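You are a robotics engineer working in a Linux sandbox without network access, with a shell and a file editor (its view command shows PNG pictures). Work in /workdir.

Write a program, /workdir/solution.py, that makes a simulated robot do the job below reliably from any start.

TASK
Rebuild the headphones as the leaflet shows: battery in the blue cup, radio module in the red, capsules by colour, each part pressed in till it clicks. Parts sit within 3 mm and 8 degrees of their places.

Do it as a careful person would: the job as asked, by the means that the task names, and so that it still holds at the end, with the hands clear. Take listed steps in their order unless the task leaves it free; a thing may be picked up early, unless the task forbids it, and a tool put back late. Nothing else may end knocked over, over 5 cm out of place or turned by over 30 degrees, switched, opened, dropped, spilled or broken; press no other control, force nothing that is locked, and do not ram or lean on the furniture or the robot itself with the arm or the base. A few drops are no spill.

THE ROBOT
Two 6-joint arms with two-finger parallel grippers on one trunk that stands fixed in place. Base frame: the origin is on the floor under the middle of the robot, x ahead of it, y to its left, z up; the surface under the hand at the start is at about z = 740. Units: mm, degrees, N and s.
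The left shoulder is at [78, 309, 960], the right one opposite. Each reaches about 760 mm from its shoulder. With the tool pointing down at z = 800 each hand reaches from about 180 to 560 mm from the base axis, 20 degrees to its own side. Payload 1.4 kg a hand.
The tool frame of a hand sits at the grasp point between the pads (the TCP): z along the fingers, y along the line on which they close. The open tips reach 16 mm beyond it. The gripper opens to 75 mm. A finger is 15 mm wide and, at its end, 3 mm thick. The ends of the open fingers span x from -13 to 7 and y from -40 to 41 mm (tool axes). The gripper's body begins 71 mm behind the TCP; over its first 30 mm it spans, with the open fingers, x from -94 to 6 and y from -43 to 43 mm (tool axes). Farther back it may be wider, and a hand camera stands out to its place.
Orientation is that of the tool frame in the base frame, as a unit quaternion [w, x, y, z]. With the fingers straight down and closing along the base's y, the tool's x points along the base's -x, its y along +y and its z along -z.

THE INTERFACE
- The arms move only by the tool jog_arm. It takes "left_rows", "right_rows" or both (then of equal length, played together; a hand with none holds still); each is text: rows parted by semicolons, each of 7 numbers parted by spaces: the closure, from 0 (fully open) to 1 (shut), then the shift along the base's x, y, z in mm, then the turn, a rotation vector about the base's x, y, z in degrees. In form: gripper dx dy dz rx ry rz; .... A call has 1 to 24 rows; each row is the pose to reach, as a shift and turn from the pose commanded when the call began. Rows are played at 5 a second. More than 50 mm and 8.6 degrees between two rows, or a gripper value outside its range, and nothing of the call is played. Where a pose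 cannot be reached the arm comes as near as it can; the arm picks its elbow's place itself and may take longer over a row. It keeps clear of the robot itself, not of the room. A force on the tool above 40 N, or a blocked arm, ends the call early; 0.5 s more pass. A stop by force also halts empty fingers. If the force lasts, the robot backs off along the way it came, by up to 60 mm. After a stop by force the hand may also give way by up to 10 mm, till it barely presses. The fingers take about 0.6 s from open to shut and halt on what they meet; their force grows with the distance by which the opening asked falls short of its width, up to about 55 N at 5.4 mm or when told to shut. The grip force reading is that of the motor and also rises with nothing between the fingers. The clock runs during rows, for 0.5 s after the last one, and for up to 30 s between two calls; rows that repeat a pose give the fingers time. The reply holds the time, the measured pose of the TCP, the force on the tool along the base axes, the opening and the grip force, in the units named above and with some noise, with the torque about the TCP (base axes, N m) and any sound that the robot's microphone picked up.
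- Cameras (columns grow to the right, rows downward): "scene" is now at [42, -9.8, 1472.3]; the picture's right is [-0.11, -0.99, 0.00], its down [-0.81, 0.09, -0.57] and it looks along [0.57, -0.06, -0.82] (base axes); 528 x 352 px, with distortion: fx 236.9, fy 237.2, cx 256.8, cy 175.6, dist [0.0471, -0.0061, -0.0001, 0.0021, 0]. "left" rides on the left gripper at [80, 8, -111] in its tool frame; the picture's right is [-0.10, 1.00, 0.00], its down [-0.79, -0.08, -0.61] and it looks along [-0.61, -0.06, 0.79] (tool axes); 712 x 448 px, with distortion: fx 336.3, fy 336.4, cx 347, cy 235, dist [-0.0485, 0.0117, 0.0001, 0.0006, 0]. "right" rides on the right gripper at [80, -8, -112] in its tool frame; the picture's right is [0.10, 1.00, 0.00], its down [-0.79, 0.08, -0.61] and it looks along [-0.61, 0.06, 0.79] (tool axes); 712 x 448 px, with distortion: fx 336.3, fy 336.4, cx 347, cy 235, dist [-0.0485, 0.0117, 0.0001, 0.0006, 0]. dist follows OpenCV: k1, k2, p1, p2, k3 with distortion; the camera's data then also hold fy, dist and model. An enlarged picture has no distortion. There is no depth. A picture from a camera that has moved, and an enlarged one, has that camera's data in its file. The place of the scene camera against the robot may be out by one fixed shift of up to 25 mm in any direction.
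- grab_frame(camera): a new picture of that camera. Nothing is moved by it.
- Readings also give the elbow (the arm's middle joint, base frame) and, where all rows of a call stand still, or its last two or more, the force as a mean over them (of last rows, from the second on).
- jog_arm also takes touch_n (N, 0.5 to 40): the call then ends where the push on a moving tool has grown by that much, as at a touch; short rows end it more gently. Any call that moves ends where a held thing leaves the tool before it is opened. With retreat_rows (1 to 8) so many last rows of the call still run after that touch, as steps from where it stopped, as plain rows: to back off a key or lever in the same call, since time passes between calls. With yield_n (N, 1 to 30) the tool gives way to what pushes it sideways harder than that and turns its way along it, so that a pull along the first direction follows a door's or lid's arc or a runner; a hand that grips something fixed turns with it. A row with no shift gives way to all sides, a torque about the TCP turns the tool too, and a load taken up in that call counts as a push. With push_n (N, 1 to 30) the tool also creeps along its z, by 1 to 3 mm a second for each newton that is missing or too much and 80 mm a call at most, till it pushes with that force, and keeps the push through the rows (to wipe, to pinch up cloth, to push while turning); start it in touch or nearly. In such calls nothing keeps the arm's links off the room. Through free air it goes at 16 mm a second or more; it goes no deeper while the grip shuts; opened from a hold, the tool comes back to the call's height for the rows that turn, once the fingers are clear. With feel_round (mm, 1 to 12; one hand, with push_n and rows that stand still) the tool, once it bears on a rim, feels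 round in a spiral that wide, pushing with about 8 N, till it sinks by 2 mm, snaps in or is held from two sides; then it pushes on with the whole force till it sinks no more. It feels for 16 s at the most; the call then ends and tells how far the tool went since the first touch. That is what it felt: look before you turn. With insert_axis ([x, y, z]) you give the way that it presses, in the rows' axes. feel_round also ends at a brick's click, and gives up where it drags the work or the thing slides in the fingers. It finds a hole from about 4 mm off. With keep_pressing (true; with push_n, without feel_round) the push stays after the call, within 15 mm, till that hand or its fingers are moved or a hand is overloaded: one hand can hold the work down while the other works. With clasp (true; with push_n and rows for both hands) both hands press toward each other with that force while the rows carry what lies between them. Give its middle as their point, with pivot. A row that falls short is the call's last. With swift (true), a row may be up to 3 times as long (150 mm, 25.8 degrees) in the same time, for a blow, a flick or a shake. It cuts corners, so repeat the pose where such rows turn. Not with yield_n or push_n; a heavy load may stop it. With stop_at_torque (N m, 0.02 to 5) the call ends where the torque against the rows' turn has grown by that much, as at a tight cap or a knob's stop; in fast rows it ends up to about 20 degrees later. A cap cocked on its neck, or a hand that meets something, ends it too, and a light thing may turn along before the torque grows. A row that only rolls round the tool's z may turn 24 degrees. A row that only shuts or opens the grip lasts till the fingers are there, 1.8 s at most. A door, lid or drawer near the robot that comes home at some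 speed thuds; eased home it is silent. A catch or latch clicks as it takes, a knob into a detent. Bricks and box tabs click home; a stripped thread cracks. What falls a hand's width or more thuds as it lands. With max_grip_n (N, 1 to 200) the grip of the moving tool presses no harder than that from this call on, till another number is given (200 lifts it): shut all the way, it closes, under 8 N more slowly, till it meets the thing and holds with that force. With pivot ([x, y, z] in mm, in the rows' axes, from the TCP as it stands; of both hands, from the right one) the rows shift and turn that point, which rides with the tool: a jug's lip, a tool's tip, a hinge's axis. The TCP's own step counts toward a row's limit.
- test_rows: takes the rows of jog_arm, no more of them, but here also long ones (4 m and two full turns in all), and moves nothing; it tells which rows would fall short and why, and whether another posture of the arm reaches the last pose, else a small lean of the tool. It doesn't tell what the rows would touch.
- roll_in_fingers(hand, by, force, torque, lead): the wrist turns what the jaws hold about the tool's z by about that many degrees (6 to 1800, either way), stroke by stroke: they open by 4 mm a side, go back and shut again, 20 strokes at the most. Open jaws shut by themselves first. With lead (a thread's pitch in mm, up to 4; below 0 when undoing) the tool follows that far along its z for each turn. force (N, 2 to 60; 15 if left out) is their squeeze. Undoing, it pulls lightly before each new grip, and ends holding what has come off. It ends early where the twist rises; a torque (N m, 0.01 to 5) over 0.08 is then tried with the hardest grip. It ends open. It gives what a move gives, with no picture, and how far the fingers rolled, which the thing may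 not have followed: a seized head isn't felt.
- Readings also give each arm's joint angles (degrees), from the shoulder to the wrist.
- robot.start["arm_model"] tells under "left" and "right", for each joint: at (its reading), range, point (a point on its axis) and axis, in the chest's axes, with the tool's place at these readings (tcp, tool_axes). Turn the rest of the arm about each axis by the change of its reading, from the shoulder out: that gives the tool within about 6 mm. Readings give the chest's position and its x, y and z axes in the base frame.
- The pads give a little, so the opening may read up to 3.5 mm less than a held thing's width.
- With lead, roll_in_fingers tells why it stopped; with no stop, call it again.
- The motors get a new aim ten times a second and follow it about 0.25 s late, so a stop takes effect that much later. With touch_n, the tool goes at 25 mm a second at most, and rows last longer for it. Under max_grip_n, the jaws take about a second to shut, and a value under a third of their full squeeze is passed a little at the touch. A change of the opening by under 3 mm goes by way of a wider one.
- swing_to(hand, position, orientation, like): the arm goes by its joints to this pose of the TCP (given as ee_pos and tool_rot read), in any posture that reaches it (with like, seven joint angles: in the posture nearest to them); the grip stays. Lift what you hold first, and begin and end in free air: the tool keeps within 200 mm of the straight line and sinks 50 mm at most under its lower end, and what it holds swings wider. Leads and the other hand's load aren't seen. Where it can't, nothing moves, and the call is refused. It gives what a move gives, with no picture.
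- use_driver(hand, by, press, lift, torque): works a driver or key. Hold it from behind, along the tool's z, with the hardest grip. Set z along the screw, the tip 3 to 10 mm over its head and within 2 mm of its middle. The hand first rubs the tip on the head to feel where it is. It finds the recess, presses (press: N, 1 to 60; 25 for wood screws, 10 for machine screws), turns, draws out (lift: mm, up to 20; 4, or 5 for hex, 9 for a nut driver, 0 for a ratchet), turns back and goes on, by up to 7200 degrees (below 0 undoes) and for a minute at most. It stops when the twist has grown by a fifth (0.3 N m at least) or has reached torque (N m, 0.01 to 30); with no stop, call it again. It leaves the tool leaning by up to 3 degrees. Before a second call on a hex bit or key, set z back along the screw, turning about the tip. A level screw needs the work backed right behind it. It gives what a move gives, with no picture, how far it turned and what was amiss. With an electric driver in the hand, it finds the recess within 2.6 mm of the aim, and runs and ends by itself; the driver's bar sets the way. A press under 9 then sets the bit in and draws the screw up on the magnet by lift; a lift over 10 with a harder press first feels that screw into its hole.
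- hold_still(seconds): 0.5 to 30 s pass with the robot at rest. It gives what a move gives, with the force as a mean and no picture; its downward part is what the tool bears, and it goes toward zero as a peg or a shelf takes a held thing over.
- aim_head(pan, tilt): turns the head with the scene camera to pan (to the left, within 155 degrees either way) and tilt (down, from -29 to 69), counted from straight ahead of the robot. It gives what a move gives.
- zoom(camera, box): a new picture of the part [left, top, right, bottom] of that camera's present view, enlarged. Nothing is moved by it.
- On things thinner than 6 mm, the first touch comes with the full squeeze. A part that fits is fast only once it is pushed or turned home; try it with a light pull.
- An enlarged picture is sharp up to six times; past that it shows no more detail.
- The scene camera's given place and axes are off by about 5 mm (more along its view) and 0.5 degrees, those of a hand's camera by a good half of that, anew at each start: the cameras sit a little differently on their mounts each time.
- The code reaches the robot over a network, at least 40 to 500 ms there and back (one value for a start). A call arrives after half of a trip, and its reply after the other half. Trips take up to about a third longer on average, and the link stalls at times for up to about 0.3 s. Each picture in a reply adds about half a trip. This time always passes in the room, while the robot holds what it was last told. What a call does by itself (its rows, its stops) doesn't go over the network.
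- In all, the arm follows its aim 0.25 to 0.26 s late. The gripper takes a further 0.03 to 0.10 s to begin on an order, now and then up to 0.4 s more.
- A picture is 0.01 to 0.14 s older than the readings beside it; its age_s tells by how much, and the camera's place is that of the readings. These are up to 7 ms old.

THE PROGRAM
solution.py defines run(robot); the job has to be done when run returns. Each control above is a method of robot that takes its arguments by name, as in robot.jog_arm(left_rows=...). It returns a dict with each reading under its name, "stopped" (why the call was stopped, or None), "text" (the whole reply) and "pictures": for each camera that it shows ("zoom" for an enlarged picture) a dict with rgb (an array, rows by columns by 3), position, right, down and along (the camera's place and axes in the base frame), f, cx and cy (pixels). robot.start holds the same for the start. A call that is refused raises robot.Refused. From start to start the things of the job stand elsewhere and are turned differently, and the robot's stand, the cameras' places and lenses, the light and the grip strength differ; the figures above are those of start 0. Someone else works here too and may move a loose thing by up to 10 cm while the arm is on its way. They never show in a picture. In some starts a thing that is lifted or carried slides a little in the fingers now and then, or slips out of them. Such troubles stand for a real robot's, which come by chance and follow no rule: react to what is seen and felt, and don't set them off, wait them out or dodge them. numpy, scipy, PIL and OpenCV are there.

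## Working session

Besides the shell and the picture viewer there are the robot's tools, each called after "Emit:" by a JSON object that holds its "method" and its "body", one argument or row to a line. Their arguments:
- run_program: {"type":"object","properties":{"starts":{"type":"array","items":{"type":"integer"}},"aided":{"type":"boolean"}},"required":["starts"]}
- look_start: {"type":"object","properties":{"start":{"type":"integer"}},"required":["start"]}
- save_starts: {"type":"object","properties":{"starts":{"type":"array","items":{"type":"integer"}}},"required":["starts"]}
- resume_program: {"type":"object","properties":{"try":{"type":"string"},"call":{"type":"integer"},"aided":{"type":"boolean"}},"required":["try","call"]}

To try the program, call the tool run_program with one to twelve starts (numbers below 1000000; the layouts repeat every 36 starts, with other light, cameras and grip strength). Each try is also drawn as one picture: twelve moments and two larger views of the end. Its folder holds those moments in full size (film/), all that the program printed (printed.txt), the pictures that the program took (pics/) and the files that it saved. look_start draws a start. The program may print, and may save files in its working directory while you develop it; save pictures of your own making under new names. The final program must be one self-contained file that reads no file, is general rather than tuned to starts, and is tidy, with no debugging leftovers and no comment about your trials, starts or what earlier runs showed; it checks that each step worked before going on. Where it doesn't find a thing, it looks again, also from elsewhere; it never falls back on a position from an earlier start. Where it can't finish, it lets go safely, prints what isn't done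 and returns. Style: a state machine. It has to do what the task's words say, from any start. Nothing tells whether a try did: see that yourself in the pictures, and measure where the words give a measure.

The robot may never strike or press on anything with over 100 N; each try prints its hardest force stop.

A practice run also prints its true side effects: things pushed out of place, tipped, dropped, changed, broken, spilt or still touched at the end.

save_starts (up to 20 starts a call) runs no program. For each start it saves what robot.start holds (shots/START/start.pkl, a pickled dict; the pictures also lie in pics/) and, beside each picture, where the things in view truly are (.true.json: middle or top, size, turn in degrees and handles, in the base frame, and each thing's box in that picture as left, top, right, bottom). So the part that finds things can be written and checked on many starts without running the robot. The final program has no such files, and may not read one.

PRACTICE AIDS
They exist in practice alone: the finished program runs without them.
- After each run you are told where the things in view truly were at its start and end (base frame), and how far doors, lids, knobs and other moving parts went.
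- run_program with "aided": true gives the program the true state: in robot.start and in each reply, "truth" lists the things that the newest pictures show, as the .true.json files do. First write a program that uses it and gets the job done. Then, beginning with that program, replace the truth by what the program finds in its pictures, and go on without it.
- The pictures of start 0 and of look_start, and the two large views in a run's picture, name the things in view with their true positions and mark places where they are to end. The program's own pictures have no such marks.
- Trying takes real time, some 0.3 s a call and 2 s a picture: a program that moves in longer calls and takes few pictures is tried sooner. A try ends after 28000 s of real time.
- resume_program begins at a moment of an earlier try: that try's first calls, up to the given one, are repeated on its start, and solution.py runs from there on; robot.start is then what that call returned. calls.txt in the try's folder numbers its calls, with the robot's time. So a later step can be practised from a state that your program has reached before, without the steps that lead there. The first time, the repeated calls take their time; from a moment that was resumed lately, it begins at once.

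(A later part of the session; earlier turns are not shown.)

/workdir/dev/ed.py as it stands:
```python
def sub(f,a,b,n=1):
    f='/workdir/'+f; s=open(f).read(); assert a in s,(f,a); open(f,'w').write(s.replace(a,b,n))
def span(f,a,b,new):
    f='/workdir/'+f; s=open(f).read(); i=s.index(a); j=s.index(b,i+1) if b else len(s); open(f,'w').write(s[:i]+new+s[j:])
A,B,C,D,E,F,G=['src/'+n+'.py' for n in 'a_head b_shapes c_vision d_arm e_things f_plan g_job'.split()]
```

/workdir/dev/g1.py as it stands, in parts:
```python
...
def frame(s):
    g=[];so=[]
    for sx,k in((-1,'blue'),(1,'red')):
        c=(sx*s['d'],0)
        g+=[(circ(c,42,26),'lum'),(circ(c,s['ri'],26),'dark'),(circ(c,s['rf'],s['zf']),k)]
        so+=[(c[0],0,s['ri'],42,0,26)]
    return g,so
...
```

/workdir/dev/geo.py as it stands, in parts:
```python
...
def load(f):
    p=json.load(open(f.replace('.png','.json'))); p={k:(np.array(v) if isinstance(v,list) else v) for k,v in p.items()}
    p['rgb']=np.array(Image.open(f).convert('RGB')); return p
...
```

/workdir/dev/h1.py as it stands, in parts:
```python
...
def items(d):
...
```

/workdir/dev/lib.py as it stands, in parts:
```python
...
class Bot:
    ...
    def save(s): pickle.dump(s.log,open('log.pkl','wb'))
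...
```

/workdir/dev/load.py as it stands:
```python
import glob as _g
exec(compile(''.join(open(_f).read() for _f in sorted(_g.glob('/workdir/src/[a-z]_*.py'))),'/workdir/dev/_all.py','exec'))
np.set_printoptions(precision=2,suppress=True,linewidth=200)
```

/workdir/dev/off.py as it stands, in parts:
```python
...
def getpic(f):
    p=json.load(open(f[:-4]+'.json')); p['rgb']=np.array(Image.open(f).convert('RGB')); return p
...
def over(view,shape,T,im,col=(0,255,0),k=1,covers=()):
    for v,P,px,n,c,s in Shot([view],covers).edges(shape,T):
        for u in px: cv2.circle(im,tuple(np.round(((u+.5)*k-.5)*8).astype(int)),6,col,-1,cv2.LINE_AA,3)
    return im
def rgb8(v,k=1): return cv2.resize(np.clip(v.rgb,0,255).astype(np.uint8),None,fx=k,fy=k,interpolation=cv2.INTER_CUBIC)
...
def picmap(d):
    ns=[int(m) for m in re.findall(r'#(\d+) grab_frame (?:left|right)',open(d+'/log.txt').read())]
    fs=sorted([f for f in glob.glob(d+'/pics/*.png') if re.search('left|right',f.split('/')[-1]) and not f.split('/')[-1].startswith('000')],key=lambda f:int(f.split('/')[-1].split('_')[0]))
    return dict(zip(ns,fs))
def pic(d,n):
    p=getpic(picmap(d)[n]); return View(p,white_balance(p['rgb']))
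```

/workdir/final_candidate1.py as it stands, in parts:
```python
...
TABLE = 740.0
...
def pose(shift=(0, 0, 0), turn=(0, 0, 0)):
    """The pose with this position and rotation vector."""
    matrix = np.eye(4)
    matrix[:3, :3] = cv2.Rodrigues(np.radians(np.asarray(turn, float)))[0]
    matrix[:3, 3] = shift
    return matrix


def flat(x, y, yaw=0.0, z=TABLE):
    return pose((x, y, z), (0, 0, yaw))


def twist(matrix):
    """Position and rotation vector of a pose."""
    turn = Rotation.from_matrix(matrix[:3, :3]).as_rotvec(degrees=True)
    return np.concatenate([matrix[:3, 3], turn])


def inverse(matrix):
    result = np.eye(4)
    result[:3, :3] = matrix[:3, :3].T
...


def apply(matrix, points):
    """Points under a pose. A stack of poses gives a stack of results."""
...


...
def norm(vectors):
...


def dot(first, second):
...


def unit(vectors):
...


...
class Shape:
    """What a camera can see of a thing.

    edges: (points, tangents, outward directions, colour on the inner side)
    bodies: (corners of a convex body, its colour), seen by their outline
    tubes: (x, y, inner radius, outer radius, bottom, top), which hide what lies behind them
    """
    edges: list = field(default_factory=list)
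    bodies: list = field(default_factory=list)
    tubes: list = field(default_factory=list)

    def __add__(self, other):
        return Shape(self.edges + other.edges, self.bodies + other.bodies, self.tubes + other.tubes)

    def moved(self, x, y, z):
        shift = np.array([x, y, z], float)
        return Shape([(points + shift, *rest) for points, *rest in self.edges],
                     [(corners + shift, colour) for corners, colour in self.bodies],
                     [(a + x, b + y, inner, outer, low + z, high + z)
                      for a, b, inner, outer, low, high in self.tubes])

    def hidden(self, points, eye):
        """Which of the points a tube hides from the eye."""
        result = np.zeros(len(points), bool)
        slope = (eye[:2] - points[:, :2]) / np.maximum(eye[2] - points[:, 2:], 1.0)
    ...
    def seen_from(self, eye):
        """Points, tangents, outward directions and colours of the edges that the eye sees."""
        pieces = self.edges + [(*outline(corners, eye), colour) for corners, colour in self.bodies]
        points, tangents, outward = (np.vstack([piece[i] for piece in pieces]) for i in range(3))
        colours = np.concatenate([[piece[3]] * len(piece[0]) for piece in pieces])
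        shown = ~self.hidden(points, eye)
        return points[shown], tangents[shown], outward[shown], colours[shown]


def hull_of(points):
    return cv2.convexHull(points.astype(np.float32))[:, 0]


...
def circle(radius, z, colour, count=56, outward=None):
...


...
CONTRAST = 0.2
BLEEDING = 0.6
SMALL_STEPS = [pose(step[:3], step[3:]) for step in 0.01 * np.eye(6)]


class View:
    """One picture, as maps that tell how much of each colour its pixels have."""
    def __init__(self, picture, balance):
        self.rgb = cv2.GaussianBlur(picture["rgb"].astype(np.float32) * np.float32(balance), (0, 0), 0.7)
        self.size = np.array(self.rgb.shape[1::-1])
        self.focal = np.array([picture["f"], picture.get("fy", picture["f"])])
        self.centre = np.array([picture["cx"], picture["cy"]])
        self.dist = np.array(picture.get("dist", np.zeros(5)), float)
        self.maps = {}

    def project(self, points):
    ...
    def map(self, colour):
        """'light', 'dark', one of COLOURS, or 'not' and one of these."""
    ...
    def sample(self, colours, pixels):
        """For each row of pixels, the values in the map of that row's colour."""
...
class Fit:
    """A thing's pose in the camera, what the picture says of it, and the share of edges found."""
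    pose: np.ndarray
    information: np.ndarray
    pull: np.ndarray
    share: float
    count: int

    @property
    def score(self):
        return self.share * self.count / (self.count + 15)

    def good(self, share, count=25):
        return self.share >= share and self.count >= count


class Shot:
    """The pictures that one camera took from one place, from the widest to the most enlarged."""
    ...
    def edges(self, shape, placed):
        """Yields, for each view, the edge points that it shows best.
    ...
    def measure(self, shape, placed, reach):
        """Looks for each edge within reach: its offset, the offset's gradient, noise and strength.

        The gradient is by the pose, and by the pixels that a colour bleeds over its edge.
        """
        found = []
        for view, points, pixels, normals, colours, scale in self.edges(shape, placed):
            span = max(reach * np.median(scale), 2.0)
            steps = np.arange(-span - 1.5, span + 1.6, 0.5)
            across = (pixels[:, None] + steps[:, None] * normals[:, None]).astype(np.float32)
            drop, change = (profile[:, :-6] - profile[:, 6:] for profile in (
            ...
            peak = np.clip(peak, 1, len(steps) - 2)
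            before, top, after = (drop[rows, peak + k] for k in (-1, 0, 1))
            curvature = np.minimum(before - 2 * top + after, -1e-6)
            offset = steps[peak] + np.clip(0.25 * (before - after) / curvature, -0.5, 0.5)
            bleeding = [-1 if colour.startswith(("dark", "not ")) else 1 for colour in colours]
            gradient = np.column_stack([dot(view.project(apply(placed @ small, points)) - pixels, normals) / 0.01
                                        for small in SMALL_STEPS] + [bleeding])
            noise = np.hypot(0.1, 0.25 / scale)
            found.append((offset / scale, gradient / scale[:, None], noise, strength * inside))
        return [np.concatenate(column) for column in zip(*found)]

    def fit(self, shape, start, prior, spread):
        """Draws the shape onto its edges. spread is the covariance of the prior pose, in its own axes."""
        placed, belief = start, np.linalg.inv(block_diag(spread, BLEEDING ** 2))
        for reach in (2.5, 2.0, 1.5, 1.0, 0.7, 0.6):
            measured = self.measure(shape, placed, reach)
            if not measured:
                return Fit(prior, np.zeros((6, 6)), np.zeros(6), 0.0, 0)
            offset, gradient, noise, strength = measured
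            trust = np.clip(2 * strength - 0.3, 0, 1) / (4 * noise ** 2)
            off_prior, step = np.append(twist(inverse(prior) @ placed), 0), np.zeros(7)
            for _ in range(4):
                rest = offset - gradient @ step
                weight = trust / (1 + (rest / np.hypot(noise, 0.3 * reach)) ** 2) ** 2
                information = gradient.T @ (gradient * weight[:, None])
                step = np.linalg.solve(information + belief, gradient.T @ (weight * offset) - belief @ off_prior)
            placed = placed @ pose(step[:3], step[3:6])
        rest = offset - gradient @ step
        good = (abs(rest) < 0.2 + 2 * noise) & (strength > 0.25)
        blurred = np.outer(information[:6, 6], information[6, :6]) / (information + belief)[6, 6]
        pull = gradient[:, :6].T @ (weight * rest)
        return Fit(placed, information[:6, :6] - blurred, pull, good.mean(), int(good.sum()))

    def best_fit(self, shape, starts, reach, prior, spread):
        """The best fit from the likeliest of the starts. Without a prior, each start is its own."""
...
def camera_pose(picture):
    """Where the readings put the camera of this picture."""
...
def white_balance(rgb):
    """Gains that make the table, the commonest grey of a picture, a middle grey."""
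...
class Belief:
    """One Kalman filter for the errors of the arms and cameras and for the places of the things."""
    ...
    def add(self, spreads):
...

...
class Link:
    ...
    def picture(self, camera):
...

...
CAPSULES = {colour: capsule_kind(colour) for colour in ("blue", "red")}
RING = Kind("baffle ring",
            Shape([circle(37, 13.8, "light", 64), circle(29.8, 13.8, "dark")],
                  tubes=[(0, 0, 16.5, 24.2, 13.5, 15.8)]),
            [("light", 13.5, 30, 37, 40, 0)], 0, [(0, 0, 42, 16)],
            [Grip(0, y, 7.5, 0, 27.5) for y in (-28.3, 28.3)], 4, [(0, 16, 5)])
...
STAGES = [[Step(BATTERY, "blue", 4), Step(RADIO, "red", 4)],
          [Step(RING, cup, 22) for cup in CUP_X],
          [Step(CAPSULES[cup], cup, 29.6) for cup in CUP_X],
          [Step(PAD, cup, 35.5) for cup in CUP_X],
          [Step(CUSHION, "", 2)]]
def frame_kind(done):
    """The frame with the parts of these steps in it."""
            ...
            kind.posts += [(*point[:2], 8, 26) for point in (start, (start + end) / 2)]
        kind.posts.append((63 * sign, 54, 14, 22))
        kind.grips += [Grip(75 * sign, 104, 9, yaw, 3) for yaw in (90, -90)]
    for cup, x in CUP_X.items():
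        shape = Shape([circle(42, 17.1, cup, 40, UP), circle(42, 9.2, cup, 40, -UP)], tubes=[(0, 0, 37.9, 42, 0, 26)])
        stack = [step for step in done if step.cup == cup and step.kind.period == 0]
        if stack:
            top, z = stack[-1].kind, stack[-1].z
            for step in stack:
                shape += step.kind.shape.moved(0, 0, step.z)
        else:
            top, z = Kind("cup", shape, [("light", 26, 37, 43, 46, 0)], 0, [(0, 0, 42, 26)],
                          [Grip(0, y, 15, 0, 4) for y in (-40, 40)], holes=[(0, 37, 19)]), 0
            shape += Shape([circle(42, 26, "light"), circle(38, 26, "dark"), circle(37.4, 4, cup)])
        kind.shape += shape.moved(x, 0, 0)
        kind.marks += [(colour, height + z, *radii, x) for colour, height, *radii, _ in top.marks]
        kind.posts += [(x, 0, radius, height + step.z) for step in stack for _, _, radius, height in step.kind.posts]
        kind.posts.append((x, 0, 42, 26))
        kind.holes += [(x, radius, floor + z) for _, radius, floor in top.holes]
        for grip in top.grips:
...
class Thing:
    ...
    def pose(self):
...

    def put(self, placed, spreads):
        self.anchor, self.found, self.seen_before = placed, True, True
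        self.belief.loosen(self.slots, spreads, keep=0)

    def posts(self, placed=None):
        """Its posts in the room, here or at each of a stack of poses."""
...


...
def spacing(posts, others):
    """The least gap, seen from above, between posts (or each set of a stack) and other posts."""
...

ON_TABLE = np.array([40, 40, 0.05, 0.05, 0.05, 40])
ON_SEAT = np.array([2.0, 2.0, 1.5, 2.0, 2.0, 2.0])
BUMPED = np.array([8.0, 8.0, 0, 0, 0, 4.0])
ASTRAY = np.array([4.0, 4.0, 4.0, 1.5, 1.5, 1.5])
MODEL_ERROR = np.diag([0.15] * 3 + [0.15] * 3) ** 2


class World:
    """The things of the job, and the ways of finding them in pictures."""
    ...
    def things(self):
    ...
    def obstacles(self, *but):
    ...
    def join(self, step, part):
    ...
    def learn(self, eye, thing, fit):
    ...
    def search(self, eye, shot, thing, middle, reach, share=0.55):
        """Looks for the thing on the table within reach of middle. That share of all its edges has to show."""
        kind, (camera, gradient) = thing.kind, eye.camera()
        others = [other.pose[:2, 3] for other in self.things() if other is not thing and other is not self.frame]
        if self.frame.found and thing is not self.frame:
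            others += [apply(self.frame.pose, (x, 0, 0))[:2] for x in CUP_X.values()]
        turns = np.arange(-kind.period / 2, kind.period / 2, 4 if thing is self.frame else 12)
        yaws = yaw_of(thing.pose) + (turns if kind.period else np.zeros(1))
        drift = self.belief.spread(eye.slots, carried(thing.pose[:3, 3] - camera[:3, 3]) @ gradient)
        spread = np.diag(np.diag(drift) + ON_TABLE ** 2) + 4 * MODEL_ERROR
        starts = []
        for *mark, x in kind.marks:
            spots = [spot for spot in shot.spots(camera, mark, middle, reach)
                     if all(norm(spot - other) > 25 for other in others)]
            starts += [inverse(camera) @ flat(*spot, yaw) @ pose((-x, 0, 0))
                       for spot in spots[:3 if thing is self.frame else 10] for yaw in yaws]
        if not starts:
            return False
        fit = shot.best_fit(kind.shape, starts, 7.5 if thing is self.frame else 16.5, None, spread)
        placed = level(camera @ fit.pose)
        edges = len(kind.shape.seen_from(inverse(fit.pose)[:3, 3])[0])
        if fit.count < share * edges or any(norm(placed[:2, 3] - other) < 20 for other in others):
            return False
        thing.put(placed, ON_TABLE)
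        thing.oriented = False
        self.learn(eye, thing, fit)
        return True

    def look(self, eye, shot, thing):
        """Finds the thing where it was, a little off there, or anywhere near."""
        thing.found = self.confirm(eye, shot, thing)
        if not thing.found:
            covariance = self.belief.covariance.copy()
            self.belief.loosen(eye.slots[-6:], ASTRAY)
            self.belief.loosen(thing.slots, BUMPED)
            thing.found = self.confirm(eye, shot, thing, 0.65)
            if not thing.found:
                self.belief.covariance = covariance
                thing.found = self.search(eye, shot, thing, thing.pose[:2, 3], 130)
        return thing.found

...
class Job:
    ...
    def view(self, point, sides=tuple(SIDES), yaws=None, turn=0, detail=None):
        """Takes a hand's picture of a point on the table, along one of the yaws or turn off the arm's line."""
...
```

View /workdir/a.png

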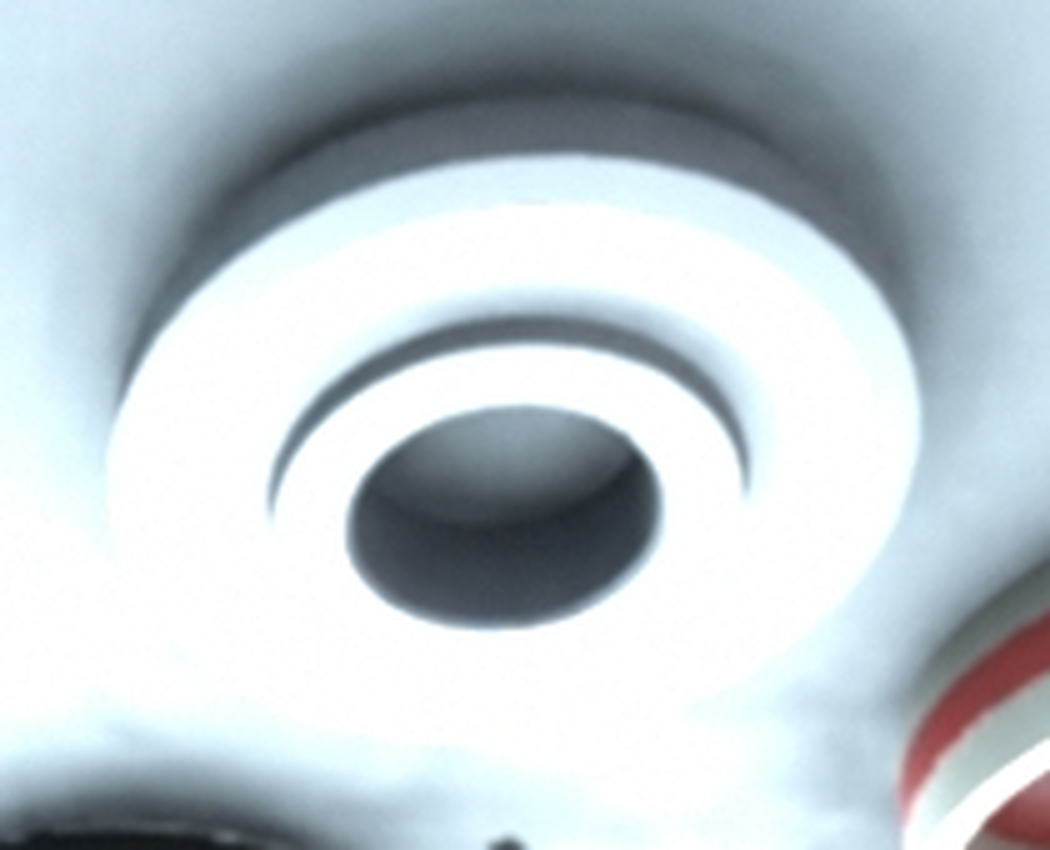

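```bash
cd /workdir; ls -lt dev/*.py | head -20; cat dev/off.py; echo ------; cat dev/k2.py | head -60; ls runs/033_start84 runs/033_start84/pics | head -30; du -sh runs; df -h . | tail -1; nproc
```

```text
-rw-r--r-- 1 agent agent  1938 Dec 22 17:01 dev/brief.py
-rw-r--r-- 1 agent agent  1304 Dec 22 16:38 dev/e21.py
-rw-r--r-- 1 agent agent  3286 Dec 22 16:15 dev/devjob.py
-rw-r--r-- 1 agent agent  4805 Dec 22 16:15 dev/e20.py
-rw-r--r-- 1 agent agent   977 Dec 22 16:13 dev/sp.py
-rw-r--r-- 1 agent agent  3310 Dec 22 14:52 dev/devlog.py
-rw-r--r-- 1 agent agent  1767 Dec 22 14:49 dev/h2.py
-rw-r--r-- 1 agent agent  1483 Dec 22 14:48 dev/off.py
-rw-r--r-- 1 agent agent   208 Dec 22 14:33 dev/build.py
-rw-r--r-- 1 agent agent  3001 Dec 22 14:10 dev/x2.py
-rw-r--r-- 1 agent agent  1446 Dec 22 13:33 dev/p1.py
-rw-r--r-- 1 agent agent   775 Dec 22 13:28 dev/q1.py
-rw-r--r-- 1 agent agent   744 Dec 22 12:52 dev/y1.py
-rw-r--r-- 1 agent agent  1363 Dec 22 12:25 dev/x1.py
-rw-r--r-- 1 agent agent 11298 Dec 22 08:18 dev/p.py
-rw-r--r-- 1 agent agent   468 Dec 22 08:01 dev/l2.py
-rw-r--r-- 1 agent agent  1874 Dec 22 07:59 dev/k2.py
-rw-r--r-- 1 agent agent   960 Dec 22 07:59 dev/k1.py
-rw-r--r-- 1 agent agent   363 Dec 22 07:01 dev/ed.py
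-rw-r--r-- 1 agent agent  2873 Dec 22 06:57 dev/c1.py
import sys; sys.path.insert(0,'/workdir/dev')
import load
from load import *
import json,glob,pickle
from PIL import Image
def getpic(f):
    p=json.load(open(f[:-4]+'.json')); p['rgb']=np.array(Image.open(f).convert('RGB')); return p
class FakeHead:
    def __init__(s,d,first=0):
        s.fs=[f for f in sorted(glob.glob(d+'/pics/*.png'),key=lambda f:int(f.split('/')[-1].split('_')[0])) if 'scene' in f or 'zoom' in f]
        z=[i for i,f in enumerate(s.fs) if 'zoom' in f]; s.i=z[first*4]-1
    def grab_frame(s,camera): s.i+=1; return {'pictures':{'scene':getpic(s.fs[s.i-1])}}
    def zoom(s,camera,box): s.i+=1; return {'pictures':{'zoom':getpic(s.fs[s.i-1])}}
def over(view,shape,T,im,col=(0,255,0),k=1,covers=()):
    for v,P,px,n,c,s in Shot([view],covers).edges(shape,T):
        for u in px: cv2.circle(im,tuple(np.round(((u+.5)*k-.5)*8).astype(int)),6,col,-1,cv2.LINE_AA,3)
    return im
def rgb8(v,k=1): return cv2.resize(np.clip(v.rgb,0,255).astype(np.uint8),None,fx=k,fy=k,interpolation=cv2.INTER_CUBIC)
import re,functools
@functools.lru_cache(None)
def picmap(d):
    ns=[int(m) for m in re.findall(r'#(\d+) grab_frame (?:left|right)',open(d+'/log.txt').read())]
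    fs=sorted([f for f in glob.glob(d+'/pics/*.png') if re.search('left|right',f.split('/')[-1]) and not f.split('/')[-1].startswith('000')],key=lambda f:int(f.split('/')[-1].split('_')[0]))
    return dict(zip(ns,fs))
def pic(d,n):
    p=getpic(picmap(d)[n]); return View(p,white_balance(p['rgb']))
------
from off import *
D=pickle.load(open('deck.pkl','rb')); T=np.array([d[0] for d in D]); hit=np.array([d[1] for d in D],bool)
best=[]
for w in(50,60,70,80):
 for zb in(-74,-60,-45):
  H=np.array([(x,y,zb) for x in(-92,-45,4) for y in(-w,0,w)]+[(x,y,z) for x,z in((72,-96),(98,-116)) for y in(-20,20)]+[(40,0,-105)],float); P=apply(T,H)
  for X in range(140,220,4):
    for Z in range(820,900,4):
        d=np.maximum(P[...,0]-X,P[...,2]-Z).min(1); best.append((np.sqrt(np.mean(np.clip(d[hit],-25,25)**2))+np.clip(-d[~hit],0,25).mean(),w,zb,X,Z,d[hit].round(),np.sort(d[~hit])[:8].round()))
best.sort(key=lambda b:b[0])
for b in best[:2]+[b for b in best if b[1]==50 and b[2]==-74][:1]: print(*b)
R=pickle.load(open('../runs/015_start3/recs.pkl','rb'))
for n in(87,108,111,114,133):
    h=[r for r in R if r[0]==n and r[1].startswith('held')][0]; f=[r for r in R if r[0]==n and r[1].startswith('frame')][0]
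    print(n,twist(inverse(f[2])@h[2]))
h=[r for r in R if r[0]==114 and r[1].startswith('held')][0]; f=[r for r in R if r[0]==114 and r[1].startswith('frame')][0]
p=getpic('../runs/017_start3/pics/147_right.png'); z=getpic('../runs/017_start3/pics/148_zoom.png'); b=white_balance(p['rgb'])
sh=Shot([View(p,b)],f[3]); k=frame_kind([]); g=sh.best_fit(k.shape,[f[2]@pose((0,0,9))],6,None,np.diag([3,3,3,1,1,1.])**2)
print(g.share,twist(inverse(g.pose)@h[2]))
v=View(z,b); im=rgb8(v,1); over(v,k.shape,g.pose,im,covers=f[3]); over(v,RADIO.shape,h[2],im,(255,0,255))
for x in(-17,17):
    for y in(-11,11):
        u=v.project(apply(g.pose,np.array([[63+x,y,4],[63+x,y,9.]]))); cv2.line(im,*[tuple(q.round().astype(int)) for q in u],(255,255,0),1)
v0=View(p,b); im0=rgb8(v0,1); over(v0,k.shape,g.pose,im0,covers=f[3])
Image.fromarray(np.hstack([im,im0[:im.shape[0]] if im0.shape[0]>=im.shape[0] else np.pad(im0,((0,im.shape[0]-im0.shape[0]),(0,0),(0,0)))])).save('../a.png')
runs/033_start84:
calls.txt
film
film.png
log.txt
ov
pics
printed.txt
recs.pkl
solution.py

runs/033_start84/pics:
000_left.json
000_left.png
000_right.json
000_right.png
000_scene.json
000_scene.png
007_scene.json
007_scene.png
008_zoom.json
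008_zoom.png
009_zoom.json
009_zoom.png
010_zoom.json
010_zoom.png
011_zoom.json
011_zoom.png
016_left.json
016_left.png
2.9G	runs
/dev/vda        252G  4.3G   77G   6% /
2
```

```bash
cd /workdir/dev; cat > r1.py <<'E'
from off import *
import random
S=[]
for d in sorted(glob.glob('../runs/03[23]_*')):
    pm=picmap(d)
    for n,name,T,cov,sh in pickle.load(open(d+'/recs.pkl','rb')):
        if name in('baffle ring','held baffle ring') and n in pm and sh>.9 and T[2,3]<230: S.append((d,n,name,T,cov))
print(len(S)); random.seed(0); S=random.sample(S,120)
for label,r,z,col in(('hole',16.5,15.8,'dark'),('collar',24.2,15.8,'light'),('rim',42,13.5,'light')):
    A=[];B=[];G=[];ANG=[];H=[]
    for d,n,name,T,cov in S:
        v=pic(d,n); sh=Shot([v],cov); shape=Shape([circle(r,z,col,40)])
        m=sh.measure(shape,T,1.2)
        if not m: continue
        off,grad,noise,st=m
        (view,P,px,nn,c,sc),=list(sh.edges(shape,T))
        rad=unit(P*(1,1,0)); gr=dot(grad[:,:3],rad); eye=unit(inverse(T)[:3,3]*(1,1,0))
        A.append(np.c_[gr,grad[:,2],grad[:,6]]); B.append(off); G.append(st); ANG.append(np.degrees(np.arccos(rad@eye))); H.append(np.full(len(P),name[0]=='h'))
    A,B,G,ANG,H=map(np.concatenate,(A,B,G,ANG,H)); ok=G>.3
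    for _ in range(4):
        x=np.linalg.lstsq(A[ok][:,:2],B[ok],rcond=None)[0]; res=B-A[:,:2]@x; ok=(G>.3)&(abs(res)<.5)
    print(label,'dr,dz',x,'res',res[ok].std())
    for h in(0,1): print('   held' if h else '   table',' '.join('%d:%.2f/%.2f'%(a,ok[(ANG>=a)&(ANG<a+30)&(H==h)].mean(),np.median(res[(G>.3)&(ANG>=a)&(ANG<a+30)&(H==h)])) for a in range(0,180,30)))
E
python3 r1.py
```

```text
217
hole dr,dz [ 0.04 -0.25] res 0.20517143918697955
   table 0:0.99/-0.03 30:0.99/-0.00 60:0.87/0.00 90:0.68/0.06 120:0.69/0.02 150:0.69/0.09
   held 0:0.97/-0.01 30:0.97/0.11 60:0.50/0.38 90:0.48/0.09 120:0.39/0.95 150:0.47/0.42
collar dr,dz [-0.01  0.46] res 0.11443518495588137
   table 0:1.00/0.02 30:0.99/0.02 60:0.99/-0.03 90:0.79/0.00 120:0.50/0.03 150:0.28/0.02
   held 0:1.00/-0.02 30:0.94/0.03 60:0.81/0.02 90:0.29/0.06 120:0.13/0.09 150:0.03/0.20
rim dr,dz [-0.11 -0.14] res 0.09079661255064118
   table 0:1.00/0.01 30:0.99/0.02 60:0.96/-0.02 90:0.78/-0.01 120:0.58/0.01 150:0.44/0.01
   held 0:1.00/-0.03 30:0.91/-0.01 60:0.65/-0.02 90:0.25/0.01 120:0.25/0.01 150:0.32/0.08
```

```bash
cd /workdir; for f in $(grep -l "STATE recover" runs/*/log.txt); do echo == $f; grep -n "STATE recover" $f | while IFS=: read n rest; do head -$n $f | grep "STATE approach" | tail -1; head -$n $f | grep -c "STATE lift"; head -$n $f | tail -6 | grep -v "travel" | cut -c1-260; tail -n +$n $f | grep "search" | head -2; done; done 2>&1 | cut -c1-260; echo; grep -c "NOTE slid" runs/03*/log.txt | grep -v ":0"; grep -h "NOTE slid" runs/03*/log.txt | head -40
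```

```text
== runs/015_start3/log.txt
STATE approach real 500 right ear pad 0 pitch 30 None [-137.  -27.    0.    0.    0.    0.]
0
  #307 t417 r n3 [1.00 0.0 0.0 0.0 0.0 0.0 0.0]  [696.7, -172.9, 783.2] F [-3.6, -1.2, 0.0] o 0.3  
STATE carry real 514
  #308 t419 r n8 [1.00 -26.5 -12.5 31.8 -6.4 -3.7 -1.9]  [667.6, -187.7, 806.0] F [4.8, 2.0, -1.1] o 0.3  
  #309 grab_frame right
    held False share 0.35 n 24 change [0. 0. 0. 0. 0. 0.] vs nominal [-0.4  0.   0.2  0.   0.   0. ]
STATE recover real 516
    search ear pad False at [ 559.3 -202.4  740. ] 3.2 cpu 0.0
    search ear pad True at [ 696.6 -174.2  740. ] -0.2 cpu 0.0
STATE approach real 620 right ear pad 0 pitch 30 None [-137.  -27.    0.    0.    0.    0.]
0
  #386 t533 r n3 [1.00 0.0 0.0 0.0 0.0 0.0 0.0]  [696.7, -169.0, 784.4] F [-3.9, 0.7, 0.9] o 0.0  
STATE carry real 633
  #387 t535 r n5 [1.00 0.6 0.9 26.5 0.2 -0.8 0.1]  [695.3, -169.2, 798.4] F [-11.4, -3.5, -0.1] o 0.0  
  #388 grab_frame right
    held False share 0.20 n 15 change [0. 0. 0. 0. 0. 0.] vs nominal [0.7 0.  0.4 0.  0.  0. ]
STATE recover real 635
    search ear pad False at [ 557.8 -200.5  740. ] -1.1 cpu 0.0
    search ear pad True at [ 697. -174.  740.] 2.3 cpu 0.0
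== runs/027_start40/log.txt
STATE approach real 476 right ear pad 20.2 pitch 0 red 
8
  #272 t413 r n4 [1.00 0.4 0.6 19.8 -0.2 -0.0 -0.2]  [494.8, -203.7, 781.1] F [0.0, -0.6, -1.7] o 19.7  
  #274 grab_frame right
    held True share 0.77 n 56 change [-2.   0.2 -0.6 -0.5  0.   1.1] vs nominal [-2.5  0.2  0.1 -0.5  0.   1.1]
STATE carry real 500
  #275 t418 r n14 [1.00 -88.8 131.2 59.1 0.4 0.2 32.5]  [407.1, -71.6, 844.1] F [0.1, -0.9, -0.4] o 0.3 stopped in row 14 (right hand): the held thing left the tool; the commanded pose is now the measured one 
STATE recover real 503
    search ear pad False at [429.7 -44.2 740. ] 35.4 cpu 0.0
    search ear pad False at [429.7 -44.2 740. ] 35.4 cpu 0.1
== runs/030_start53/log.txt
STATE approach real 1507 right baffle ring 27.5 pitch 19 blue 
17
    held True share 0.79 n 83 change [ 0.4  0.6 -0.1  0.1  0.1  0.1] vs nominal [-0.   0.6 -0.1  0.1  0.1  0.1]
STATE carry real 1526
  #733 t938 r n3 [1.00 -4.6 -0.4 37.6 -0.4 0.7 -0.3]  [398.9, -158.7, 816.5] F [-2.3, -1.7, -4.0] o 0.0  
  #734 t939 r n20 [1.00 -3.2 133.6 1.3 2.2 1.0 100.4]  [398.6, -159.5, 816.0] F [0.6, -0.4, 0.1] o 0.0 stopped in row 1 (right hand): the held thing left the tool; the commanded pose is now the measured one 
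STATE recover real 1529
    search frame False at [474.3 -38.9 740. ] -0.9 cpu 0.6
== runs/032_start85/log.txt
STATE approach real 283 left baffle ring 27.5 pitch 26 blue 
3
    held True share 1.00 n 105 change [ 0.8 -0.2 -0.4 -0.2 -0.1 -0.6] vs nominal [ 0.5 -0.2 -0.5 -0.2 -0.1 -0.6]
STATE carry real 319
  #126 t226 l n2 [1.00 -4.7 1.1 27.3 0.5 0.9 -0.0]  [469.3, 226.3, 804.6] F [-5.3, 0.1, 0.7] o 0.2  
  #127 t227 l n13 [1.00 66.5 -179.6 2.0 -1.8 -1.3 -49.6]  [468.9, 225.7, 805.1] F [-0.8, -0.9, 0.2] o 0.2 stopped in row 1 (left hand): the held thing left the tool; the commanded pose is now the measured one 
STATE recover real 322
== runs/033_start87/log.txt
STATE approach real 204 left baffle ring 27.5 pitch 0 blue 
3
    held True share 1.00 n 98 change [-1.4 -0.1 -0.2  0.2 -0.3 -0.5] vs nominal [-1.7 -0.1 -0.5  0.2 -0.3 -0.5]
STATE carry real 237
  #110 t164 l n2 [1.00 -3.8 0.4 26.9 0.1 0.6 0.1]  [394.6, 254.2, 804.9] F [1.1, -0.8, -2.4] o 25.7  
  #111 t167 l n19 [1.00 30.0 -241.0 2.5 0.5 0.5 32.1]  [432.8, 58.8, 811.3] F [3.5, -2.2, 0.1] o 0.0 stopped in row 15 (left hand): the held thing left the tool; the commanded pose is now the measured one 
STATE recover real 244
    search baffle ring True at [440.   96.3 740. ] 28.0 cpu 0.0
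== runs/033_start91/log.txt
STATE approach real 765 right ear pad 20.2 pitch 32 red 
8
    held True share 0.89 n 64 change [ 0.   0.4 -0.2  0.2 -0.4  0.1] vs nominal [-1.6  0.4 -3.1  0.2 -0.4  0.1]
STATE carry real 798
  #304 t557 r n5 [1.00 -3.6 0.1 61.5 -0.1 1.1 0.3]  [641.6, -232.7, 843.5] F [-13.7, -1.4, -1.9] o 0.0  
  #305 t558 r n14 [1.00 -90.9 117.1 -1.6 -0.0 0.1 -34.9]  [641.7, -233.1, 844.0] F [-0.1, -1.1, 0.9] o 0.0 stopped in row 1 (right hand): the held thing left the tool; the commanded pose is now the measured one 
STATE recover real 803
    search ear pad True at [ 676.9 -216.1  740. ] 9.5 cpu 0.1

runs/030_start41/log.txt:1
runs/030_start47/log.txt:1
runs/032_start39/log.txt:1
runs/032_start85/log.txt:1
runs/033_start84/log.txt:1
runs/033_start91/log.txt:1
    NOTE slid [ 0.8 -0.1  1.4  0.3  0.1  0.2]
    NOTE slid [ 1.6 -0.3  5.3  0.5 -1.5 -0. ]
    NOTE slid [-0.1  0.3  2.5  0.3 -1.1  0.2]
    NOTE slid [ 0.7 -0.2  2.1  0.4 -0.2 -0.3]
    NOTE slid [ 0.   0.1  1.8 -0.2 -0.7 -0.1]
    NOTE slid [ 0.3  0.2  0.9 -0.3  0.   0.4]
```

```bash
cd /workdir/dev; python3 - <<'E'
from ed import *
sub(B,'''    tubes: (x, y, inner radius, outer radius, bottom, top), which hide what lies behind them
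    """
    edges: list = field(default_factory=list)
    bodies: list = field(default_factory=list)
    tubes: list = field(default_factory=list)

    def __add__(self, other):
        return Shape(self.edges + other.edges, self.bodies + other.bodies, self.tubes + other.tubes)
''','''    tubes: (x, y, inner radius, outer radius, bottom, top), which hide what lies behind them
    rims: circular edges that show only on the side that is nearer to the eye
    """
    edges: list = field(default_factory=list)
    bodies: list = field(default_factory=list)
    tubes: list = field(default_factory=list)
    rims: list = field(default_factory=list)

    def __add__(self, other):
        return Shape(self.edges + other.edges, self.bodies + other.bodies, self.tubes + other.tubes,
                     self.rims + other.rims)
''')
sub(B,'''                      for a, b, inner, outer, low, high in self.tubes])
''','''                      for a, b, inner, outer, low, high in self.tubes],
                     [(points + shift, *rest) for points, *rest in self.rims])
''')
sub(B,'''        points, tangents, outward = (np.vstack(''','''        for points, tangents, outward, colour in self.rims:
            near = dot(outward, eye - points.mean(0)) > 0.15 * norm(eye - points.mean(0))
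            pieces.append((points[near], tangents[near], outward[near], colour))
        points, tangents, outward = (np.vstack(''')
sub(B,'''np.concatenate([[piece[3]] * len(piece[0]) for piece in pieces])''','''np.repeat([piece[3] for piece in pieces], [len(piece[0]) for piece in pieces])''')
sub(E,'''            Shape([circle(37, 13.8, "light", 64), circle(29.8, 13.8, "dark")],
                  tubes=[(0, 0, 16.5, 24.2, 13.5, 15.8)]),
''','''            Shape([circle(37, 13.8, "light", 64), circle(29.8, 13.8, "dark")], [], [(0, 0, 16.5, 24.2, 13.5, 15.8)],
                  [circle(41.9, 13.4, "light"), circle(24.2, 16.2, "light", 40), circle(16.5, 15.6, "dark", 40)]),
''')
sub(C,'''BLEEDING = 0.6
''','''BLEEDING = 0.6
GLARE = 238
''')
sub(C,'''        self.maps = {}
''','''        self.maps = {"glare": np.float32(picture["rgb"].mean(-1) > GLARE)}
''')
sub(C,'''        """Looks for each edge within reach: its offset, the offset's gradient, noise and strength.
''','''        """Looks for each edge within reach: its offset, the offset's gradient, noise, strength and glare.
''')
sub(C,'''            found.append((offset / scale, gradient / scale[:, None], noise, strength * inside))
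''','''            glare = cv2.remap(view.maps["glare"], across, None, cv2.INTER_LINEAR).mean(1) > 0.8
            found.append((offset / scale, gradient / scale[:, None], noise, strength * inside, glare))
''')
sub(C,'offset, gradient, noise, strength = measured','offset, gradient, noise, strength, glare = measured')
sub(C,'''        return Fit(placed, information[:6, :6] - blurred, pull, good.mean(), int(good.sum()))
''','''        share = good.sum() / (len(good) - 0.75 * (glare & ~good).sum())
        return Fit(placed, information[:6, :6] - blurred, pull, share, int(good.sum()))
''')
sub(C,'''    """A thing's pose in the camera, what the picture says of it, and the share of edges found."""
''','''    """A thing's pose in the camera, what the picture says of it, and how many of its edges were found.

    Edges that are lost in glare count little against the share.
    """
''')
E
sed -i 's/off,grad,noise,st=m/off,grad,noise,st,gl=m/' r1.py
cat > r2.py <<'E'
from off import *
import random,collections
R=collections.defaultdict(list); random.seed(1)
done=[s for st in STAGES for s in st]
K={'baffle ring':RING,'held baffle ring':RING,**{'frame%d'%i:frame_kind(done[:i]) for i in(3,4,5,6,7)}}
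for d in sorted(glob.glob('../runs/03[23]_*')):
    pm=picmap(d)
    for n,name,T,cov,sh in pickle.load(open(d+'/recs.pkl','rb')):
        if name in K and n in pm and sh>.4 and random.random()<(.5 if 'ring' in name else .3):
            f=Shot([pic(d,n)],cov).fit(K[name].shape,T,T,np.diag([2,2,2,1,1,.1 if 'ring' in name else 1])**2)
            R[name+(' far' if T[2,3]>230 else '')].append((sh,f.share,*twist(inverse(T)@f.pose)))
for k,v in sorted(R.items()):
    v=np.array(v); print(k,len(v),'old',np.percentile(v[:,0],[0,10,50]),'new',np.percentile(v[:,1],[0,10,50]),'shift',v[:,2:].mean(0),v[:,2:].std(0))
p=getpic('../runs/035_start24/pics/173_right.png'); sh=Shot([View(p,white_balance(p['rgb']))]); cam=camera_pose(p)
st=[inverse(cam)@flat(517,-124,0,740+z) for z in(-12,-6,0,6,12)]
f=sh.best_fit(RING.shape,st,25,None,np.diag([5,5,5,3,3,.1])**2); print(f.share,f.count,twist(cam@f.pose))
im=rgb8(sh.views[0],2); over(sh.views[0],RING.shape,f.pose,im,k=2); Image.fromarray(im).save('../a.png')
E
python3 r2.py
```

```text
baffle ring 84 old [0.87 1.   1.  ] new [0.94 0.99 1.  ] shift [-0.04 -0.02  0.03 -0.   -0.02 -0.  ] [0.14 0.1  0.14 0.06 0.09 0.  ]
baffle ring far 67 old [0.54 0.68 0.97] new [0.58 0.68 0.93] shift [ 0.02 -0.12  0.07 -0.05 -0.02 -0.  ] [0.18 0.35 0.31 0.27 0.27 0.  ]
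frame3 15 old [0.61 0.68 0.79] new [0.59 0.68 0.81] shift [-0.1   0.17 -0.25  0.06  0.01 -0.01] [0.19 0.2  0.31 0.08 0.08 0.04]
frame3 far 5 old [0.52 0.61 0.76] new [0.52 0.59 0.75] shift [-0.26  0.15 -0.43  0.11  0.05 -0.08] [0.24 0.41 0.54 0.16 0.15 0.2 ]
frame4 12 old [0.75 0.76 0.82] new [0.71 0.78 0.83] shift [-0.04  0.07 -0.13  0.07  0.03  0.01] [0.09 0.12 0.18 0.14 0.1  0.05]
frame4 far 11 old [0.56 0.57 0.8 ] new [0.66 0.69 0.85] shift [ 0.22  0.16 -0.17  0.11 -0.01  0.  ] [0.36 0.52 0.26 0.24 0.15 0.07]
frame5 17 old [0.68 0.72 0.85] new [0.69 0.72 0.81] shift [ 0.04  0.12 -0.18  0.16 -0.01  0.07] [0.11 0.21 0.12 0.21 0.16 0.09]
frame5 far 13 old [0.5  0.56 0.65] new [0.5  0.56 0.72] shift [-0.05  0.15 -0.41 -0.05  0.17  0.17] [0.82 0.69 0.49 0.15 0.29 0.19]
frame6 9 old [0.71 0.72 0.76] new [0.67 0.68 0.74] shift [ 0.2   0.03 -0.27 -0.03 -0.12  0.03] [0.24 0.45 0.28 0.4  0.24 0.18]
frame6 far 7 old [0.65 0.73 0.82] new [0.67 0.73 0.78] shift [ 0.03  0.03 -0.15  0.07 -0.07 -0.01] [0.27 0.1  0.35 0.13 0.17 0.09]
frame7 16 old [0.64 0.7  0.77] new [0.58 0.61 0.73] shift [-0.    0.07 -0.09  0.06 -0.03 -0.01] [0.1  0.11 0.15 0.08 0.15 0.13]
frame7 far 10 old [0.7  0.7  0.73] new [0.67 0.68 0.75] shift [-0.03 -0.06  0.19 -0.1   0.26 -0.04] [0.27 0.25 0.9  0.36 0.41 0.06]
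held baffle ring 27 old [0.43 1.   1.  ] new [0.72 0.95 0.99] shift [-0.06 -0.01  0.06 -0.   -0.02 -0.  ] [0.11 0.03 0.22 0.05 0.18 0.  ]
0.6521739130434783 60 [ 522.05 -122.88  735.5     1.36    1.38   -0.  ]
```

View /workdir/a.png

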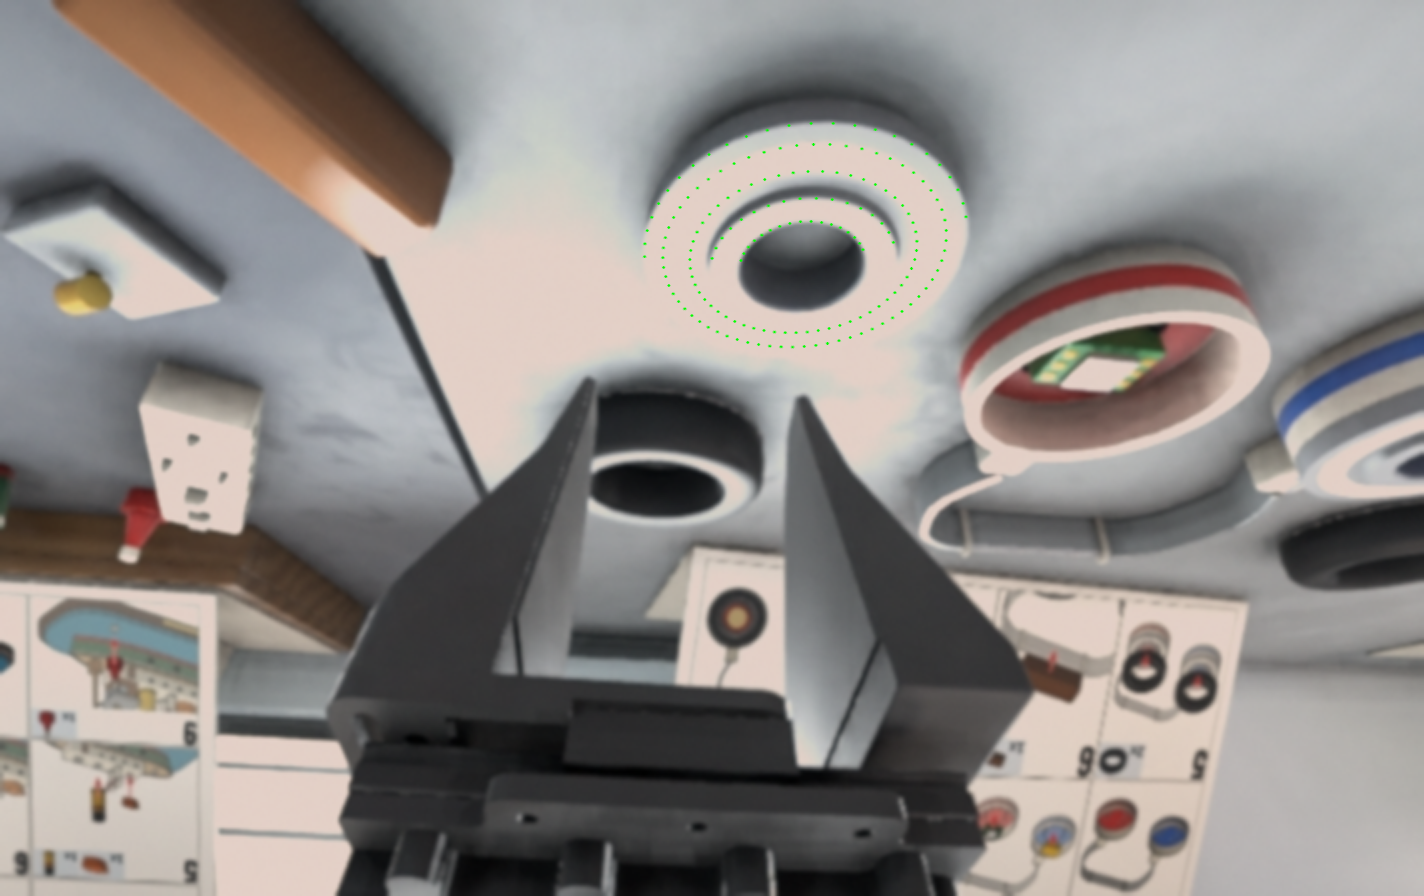

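```bash
cd /workdir/dev; python3 - <<'E'
from ed import *
sub(E,'''            for step in stack:
                shape += step.kind.shape.moved(0, 0, step.z)
''','''            for step in stack:
                shape.rims.clear()
                shape += step.kind.shape.moved(0, 0, step.z)
''')
sub(E,'''    def put(self, placed, spreads):''','''    @property
    def aloft(self):
        """Whether it lies on, or leans against, another thing."""
        return self.pose[2, 3] > TABLE + 1

    def put(self, placed, spreads):''')
sub(E,'''BUMPED = ''','''ALOFT = np.array([15.0, 15.0, 15.0, 15.0, 15.0, 15.0])
BUMPED = ''')
sub(E,'''MODEL_ERROR = np.diag([0.15] * 3 + [0.15] * 3) ** 2
''','''MODEL_ERROR = np.diag([0.15] * 6) ** 2
LEANS = [pose(turn=(0, 0, way)) @ pose(turn=(tilt, 0, 0)) @ pose(turn=(0, 0, -way))
         for tilt, step in ((0, 360), (14, 60), (28, 30), (42, 24)) for way in range(0, 360, step)]
''')
sub(E,'''    def look(self, eye, shot, thing):''','''    def search_aloft(self, eye, shot, part, middle, reach):
        """Looks for a part that has fallen onto another thing, at any height and slant."""
        kind, camera = part.kind, eye.camera()[0]
        colour, height, *radii, _ = kind.marks[0]
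        twins = [apply(placed, (0, 0, height)) for placed in
                 [other.pose for other in self.things() if other.kind is kind and other is not part]
                 + [self.frame.pose @ step.seat for step in self.done if step.kind is kind]]
        turns = [pose(turn=(0, 0, yaw)) for yaw in range(0, 180 if kind.period else 1, 20)]
        starts = []
        for rise in (10, 24, 38, 52):
            spots = [np.append(spot, TABLE + rise + height)
                     for spot in shot.spots(camera, (colour, height + rise, *radii), middle, reach)]
            starts += [inverse(camera) @ pose(spot) @ lean @ turn @ pose((0, 0, -height))
                       for spot in [spot for spot in spots if all(norm(spot - twin) > 25 for twin in twins)][:4 - len(turns) // 3]
                       for lean in LEANS for turn in turns]
        if not starts:
            return False
        spread = np.diag(ALOFT * (1, 1, 1, 1, 1, bool(kind.period)) + 0.1) ** 2
        fit = shot.best_fit(kind.shape, starts, 9, None, spread)
        for _ in range(2):
            steps = self.random.normal(size=(30, 6)) * (0, 0, 4, 4, 4, 6)
            again = shot.best_fit(kind.shape, [fit.pose @ pose(step[:3], step[3:]) for step in steps], 4.5, None, spread)
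            fit = max(fit, again, key=lambda fit: fit.score)
        placed = camera @ fit.pose
        if (fit.count < 0.65 * kind.shape.count(fit.pose) or not TABLE + 3 < placed[2, 3] < TABLE + 70
                or spacing(part.posts(placed), self.obstacles(part)) > 8
                or any(norm(apply(placed, (0, 0, height)) - twin) < 12 for twin in twins)):
            return False
        part.put(placed, ALOFT)
        self.learn(eye, part, fit)
        return True

    def look(self, eye, shot, thing):''')
sub(E,'''        edges = len(kind.shape.seen_from(inverse(fit.pose)[:3, 3])[0])
        if fit.count < share * edges or any(''','''        if fit.count < share * kind.shape.count(fit.pose) or any(''')
sub(B,'''        return points[shown], tangents[shown], outward[shown], colours[shown]
''','''        return points[shown], tangents[shown], outward[shown], colours[shown]

    def count(self, placed):
        """How many edge points it shows at this pose in a camera."""
        return len(self.seen_from(inverse(placed)[:3, 3])[0])
''')
E
cat > r3.py <<'E'
from off import *
import time
class Eye:
    def __init__(s,b,cam): s.slots=b.add([3]*3+[.5]*3); s.cam=cam
    def camera(s): return s.cam,np.eye(6)
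ims=[]
for n in('222_left','225_left','229_left','233_left','236_left','213_right'):
    p=getpic('../runs/035_start28/pics/%s.png'%n); sh=Shot([View(p,white_balance(p['rgb']))]); b=Belief(); W=World(b); cam=camera_pose(p)
    W.frame.put(flat(536,13,-178)@pose((0,-56,0)),ON_TABLE); 
    for st in STAGES[0]+STAGES[1][:1]: W.join(st,[q for q in W.parts if q.kind is st.kind][0])
    part=[q for q in W.parts if q.kind is RING][0]; e=Eye(b,cam); t=time.time()
    bf=sh.best_fit; fs=[]
    sh.best_fit=lambda *a:(fs.append(bf(*a)),fs[-1])[1]
    ok=W.search_aloft(e,sh,part,np.array([470,50.]),110); print(n,ok,twist(part.pose),[(round(f.share,2),f.count) for f in fs],'%.1f s'%(time.time()-t))
    im=rgb8(sh.views[0]); over(sh.views[0],RING.shape,max(fs,key=lambda f:f.score).pose,im); ims.append(im)
Image.fromarray(np.vstack([np.hstack(ims[i:i+2]) for i in(0,2,4)])).save('../a.png')
E
python3 r3.py
```

```text
222_left True [449.91  56.12 763.38  -0.1    2.44  -0.3 ] [(np.float64(1.0), 178), (np.float64(1.0), 177), (np.float64(1.0), 178)] 0.3 s
225_left True [449.44  55.55 763.81   0.07   2.43   0.  ] [(np.float64(1.0), 175), (np.float64(1.0), 175), (np.float64(0.99), 176)] 0.3 s
229_left True [452.24  57.31 763.86   0.01   2.31   1.21] [(np.float64(1.0), 138), (np.float64(1.0), 139), (np.float64(1.0), 138)] 0.4 s
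233_left True [450.22  55.32 765.6   -0.56   2.24  -8.91] [(np.float64(1.0), 177), (np.float64(1.0), 178), (np.float64(1.0), 178)] 0.3 s
236_left True [450.64  56.74 761.79   0.32   2.34   0.  ] [(np.float64(0.83), 150), (np.float64(0.83), 148), (np.float64(0.83), 147)] 0.3 s
213_right True [458.7   52.95 766.64  -1.59  -1.1   -1.76] [(np.float64(0.99), 176), (np.float64(0.99), 176), (np.float64(1.0), 178)] 0.4 s
```

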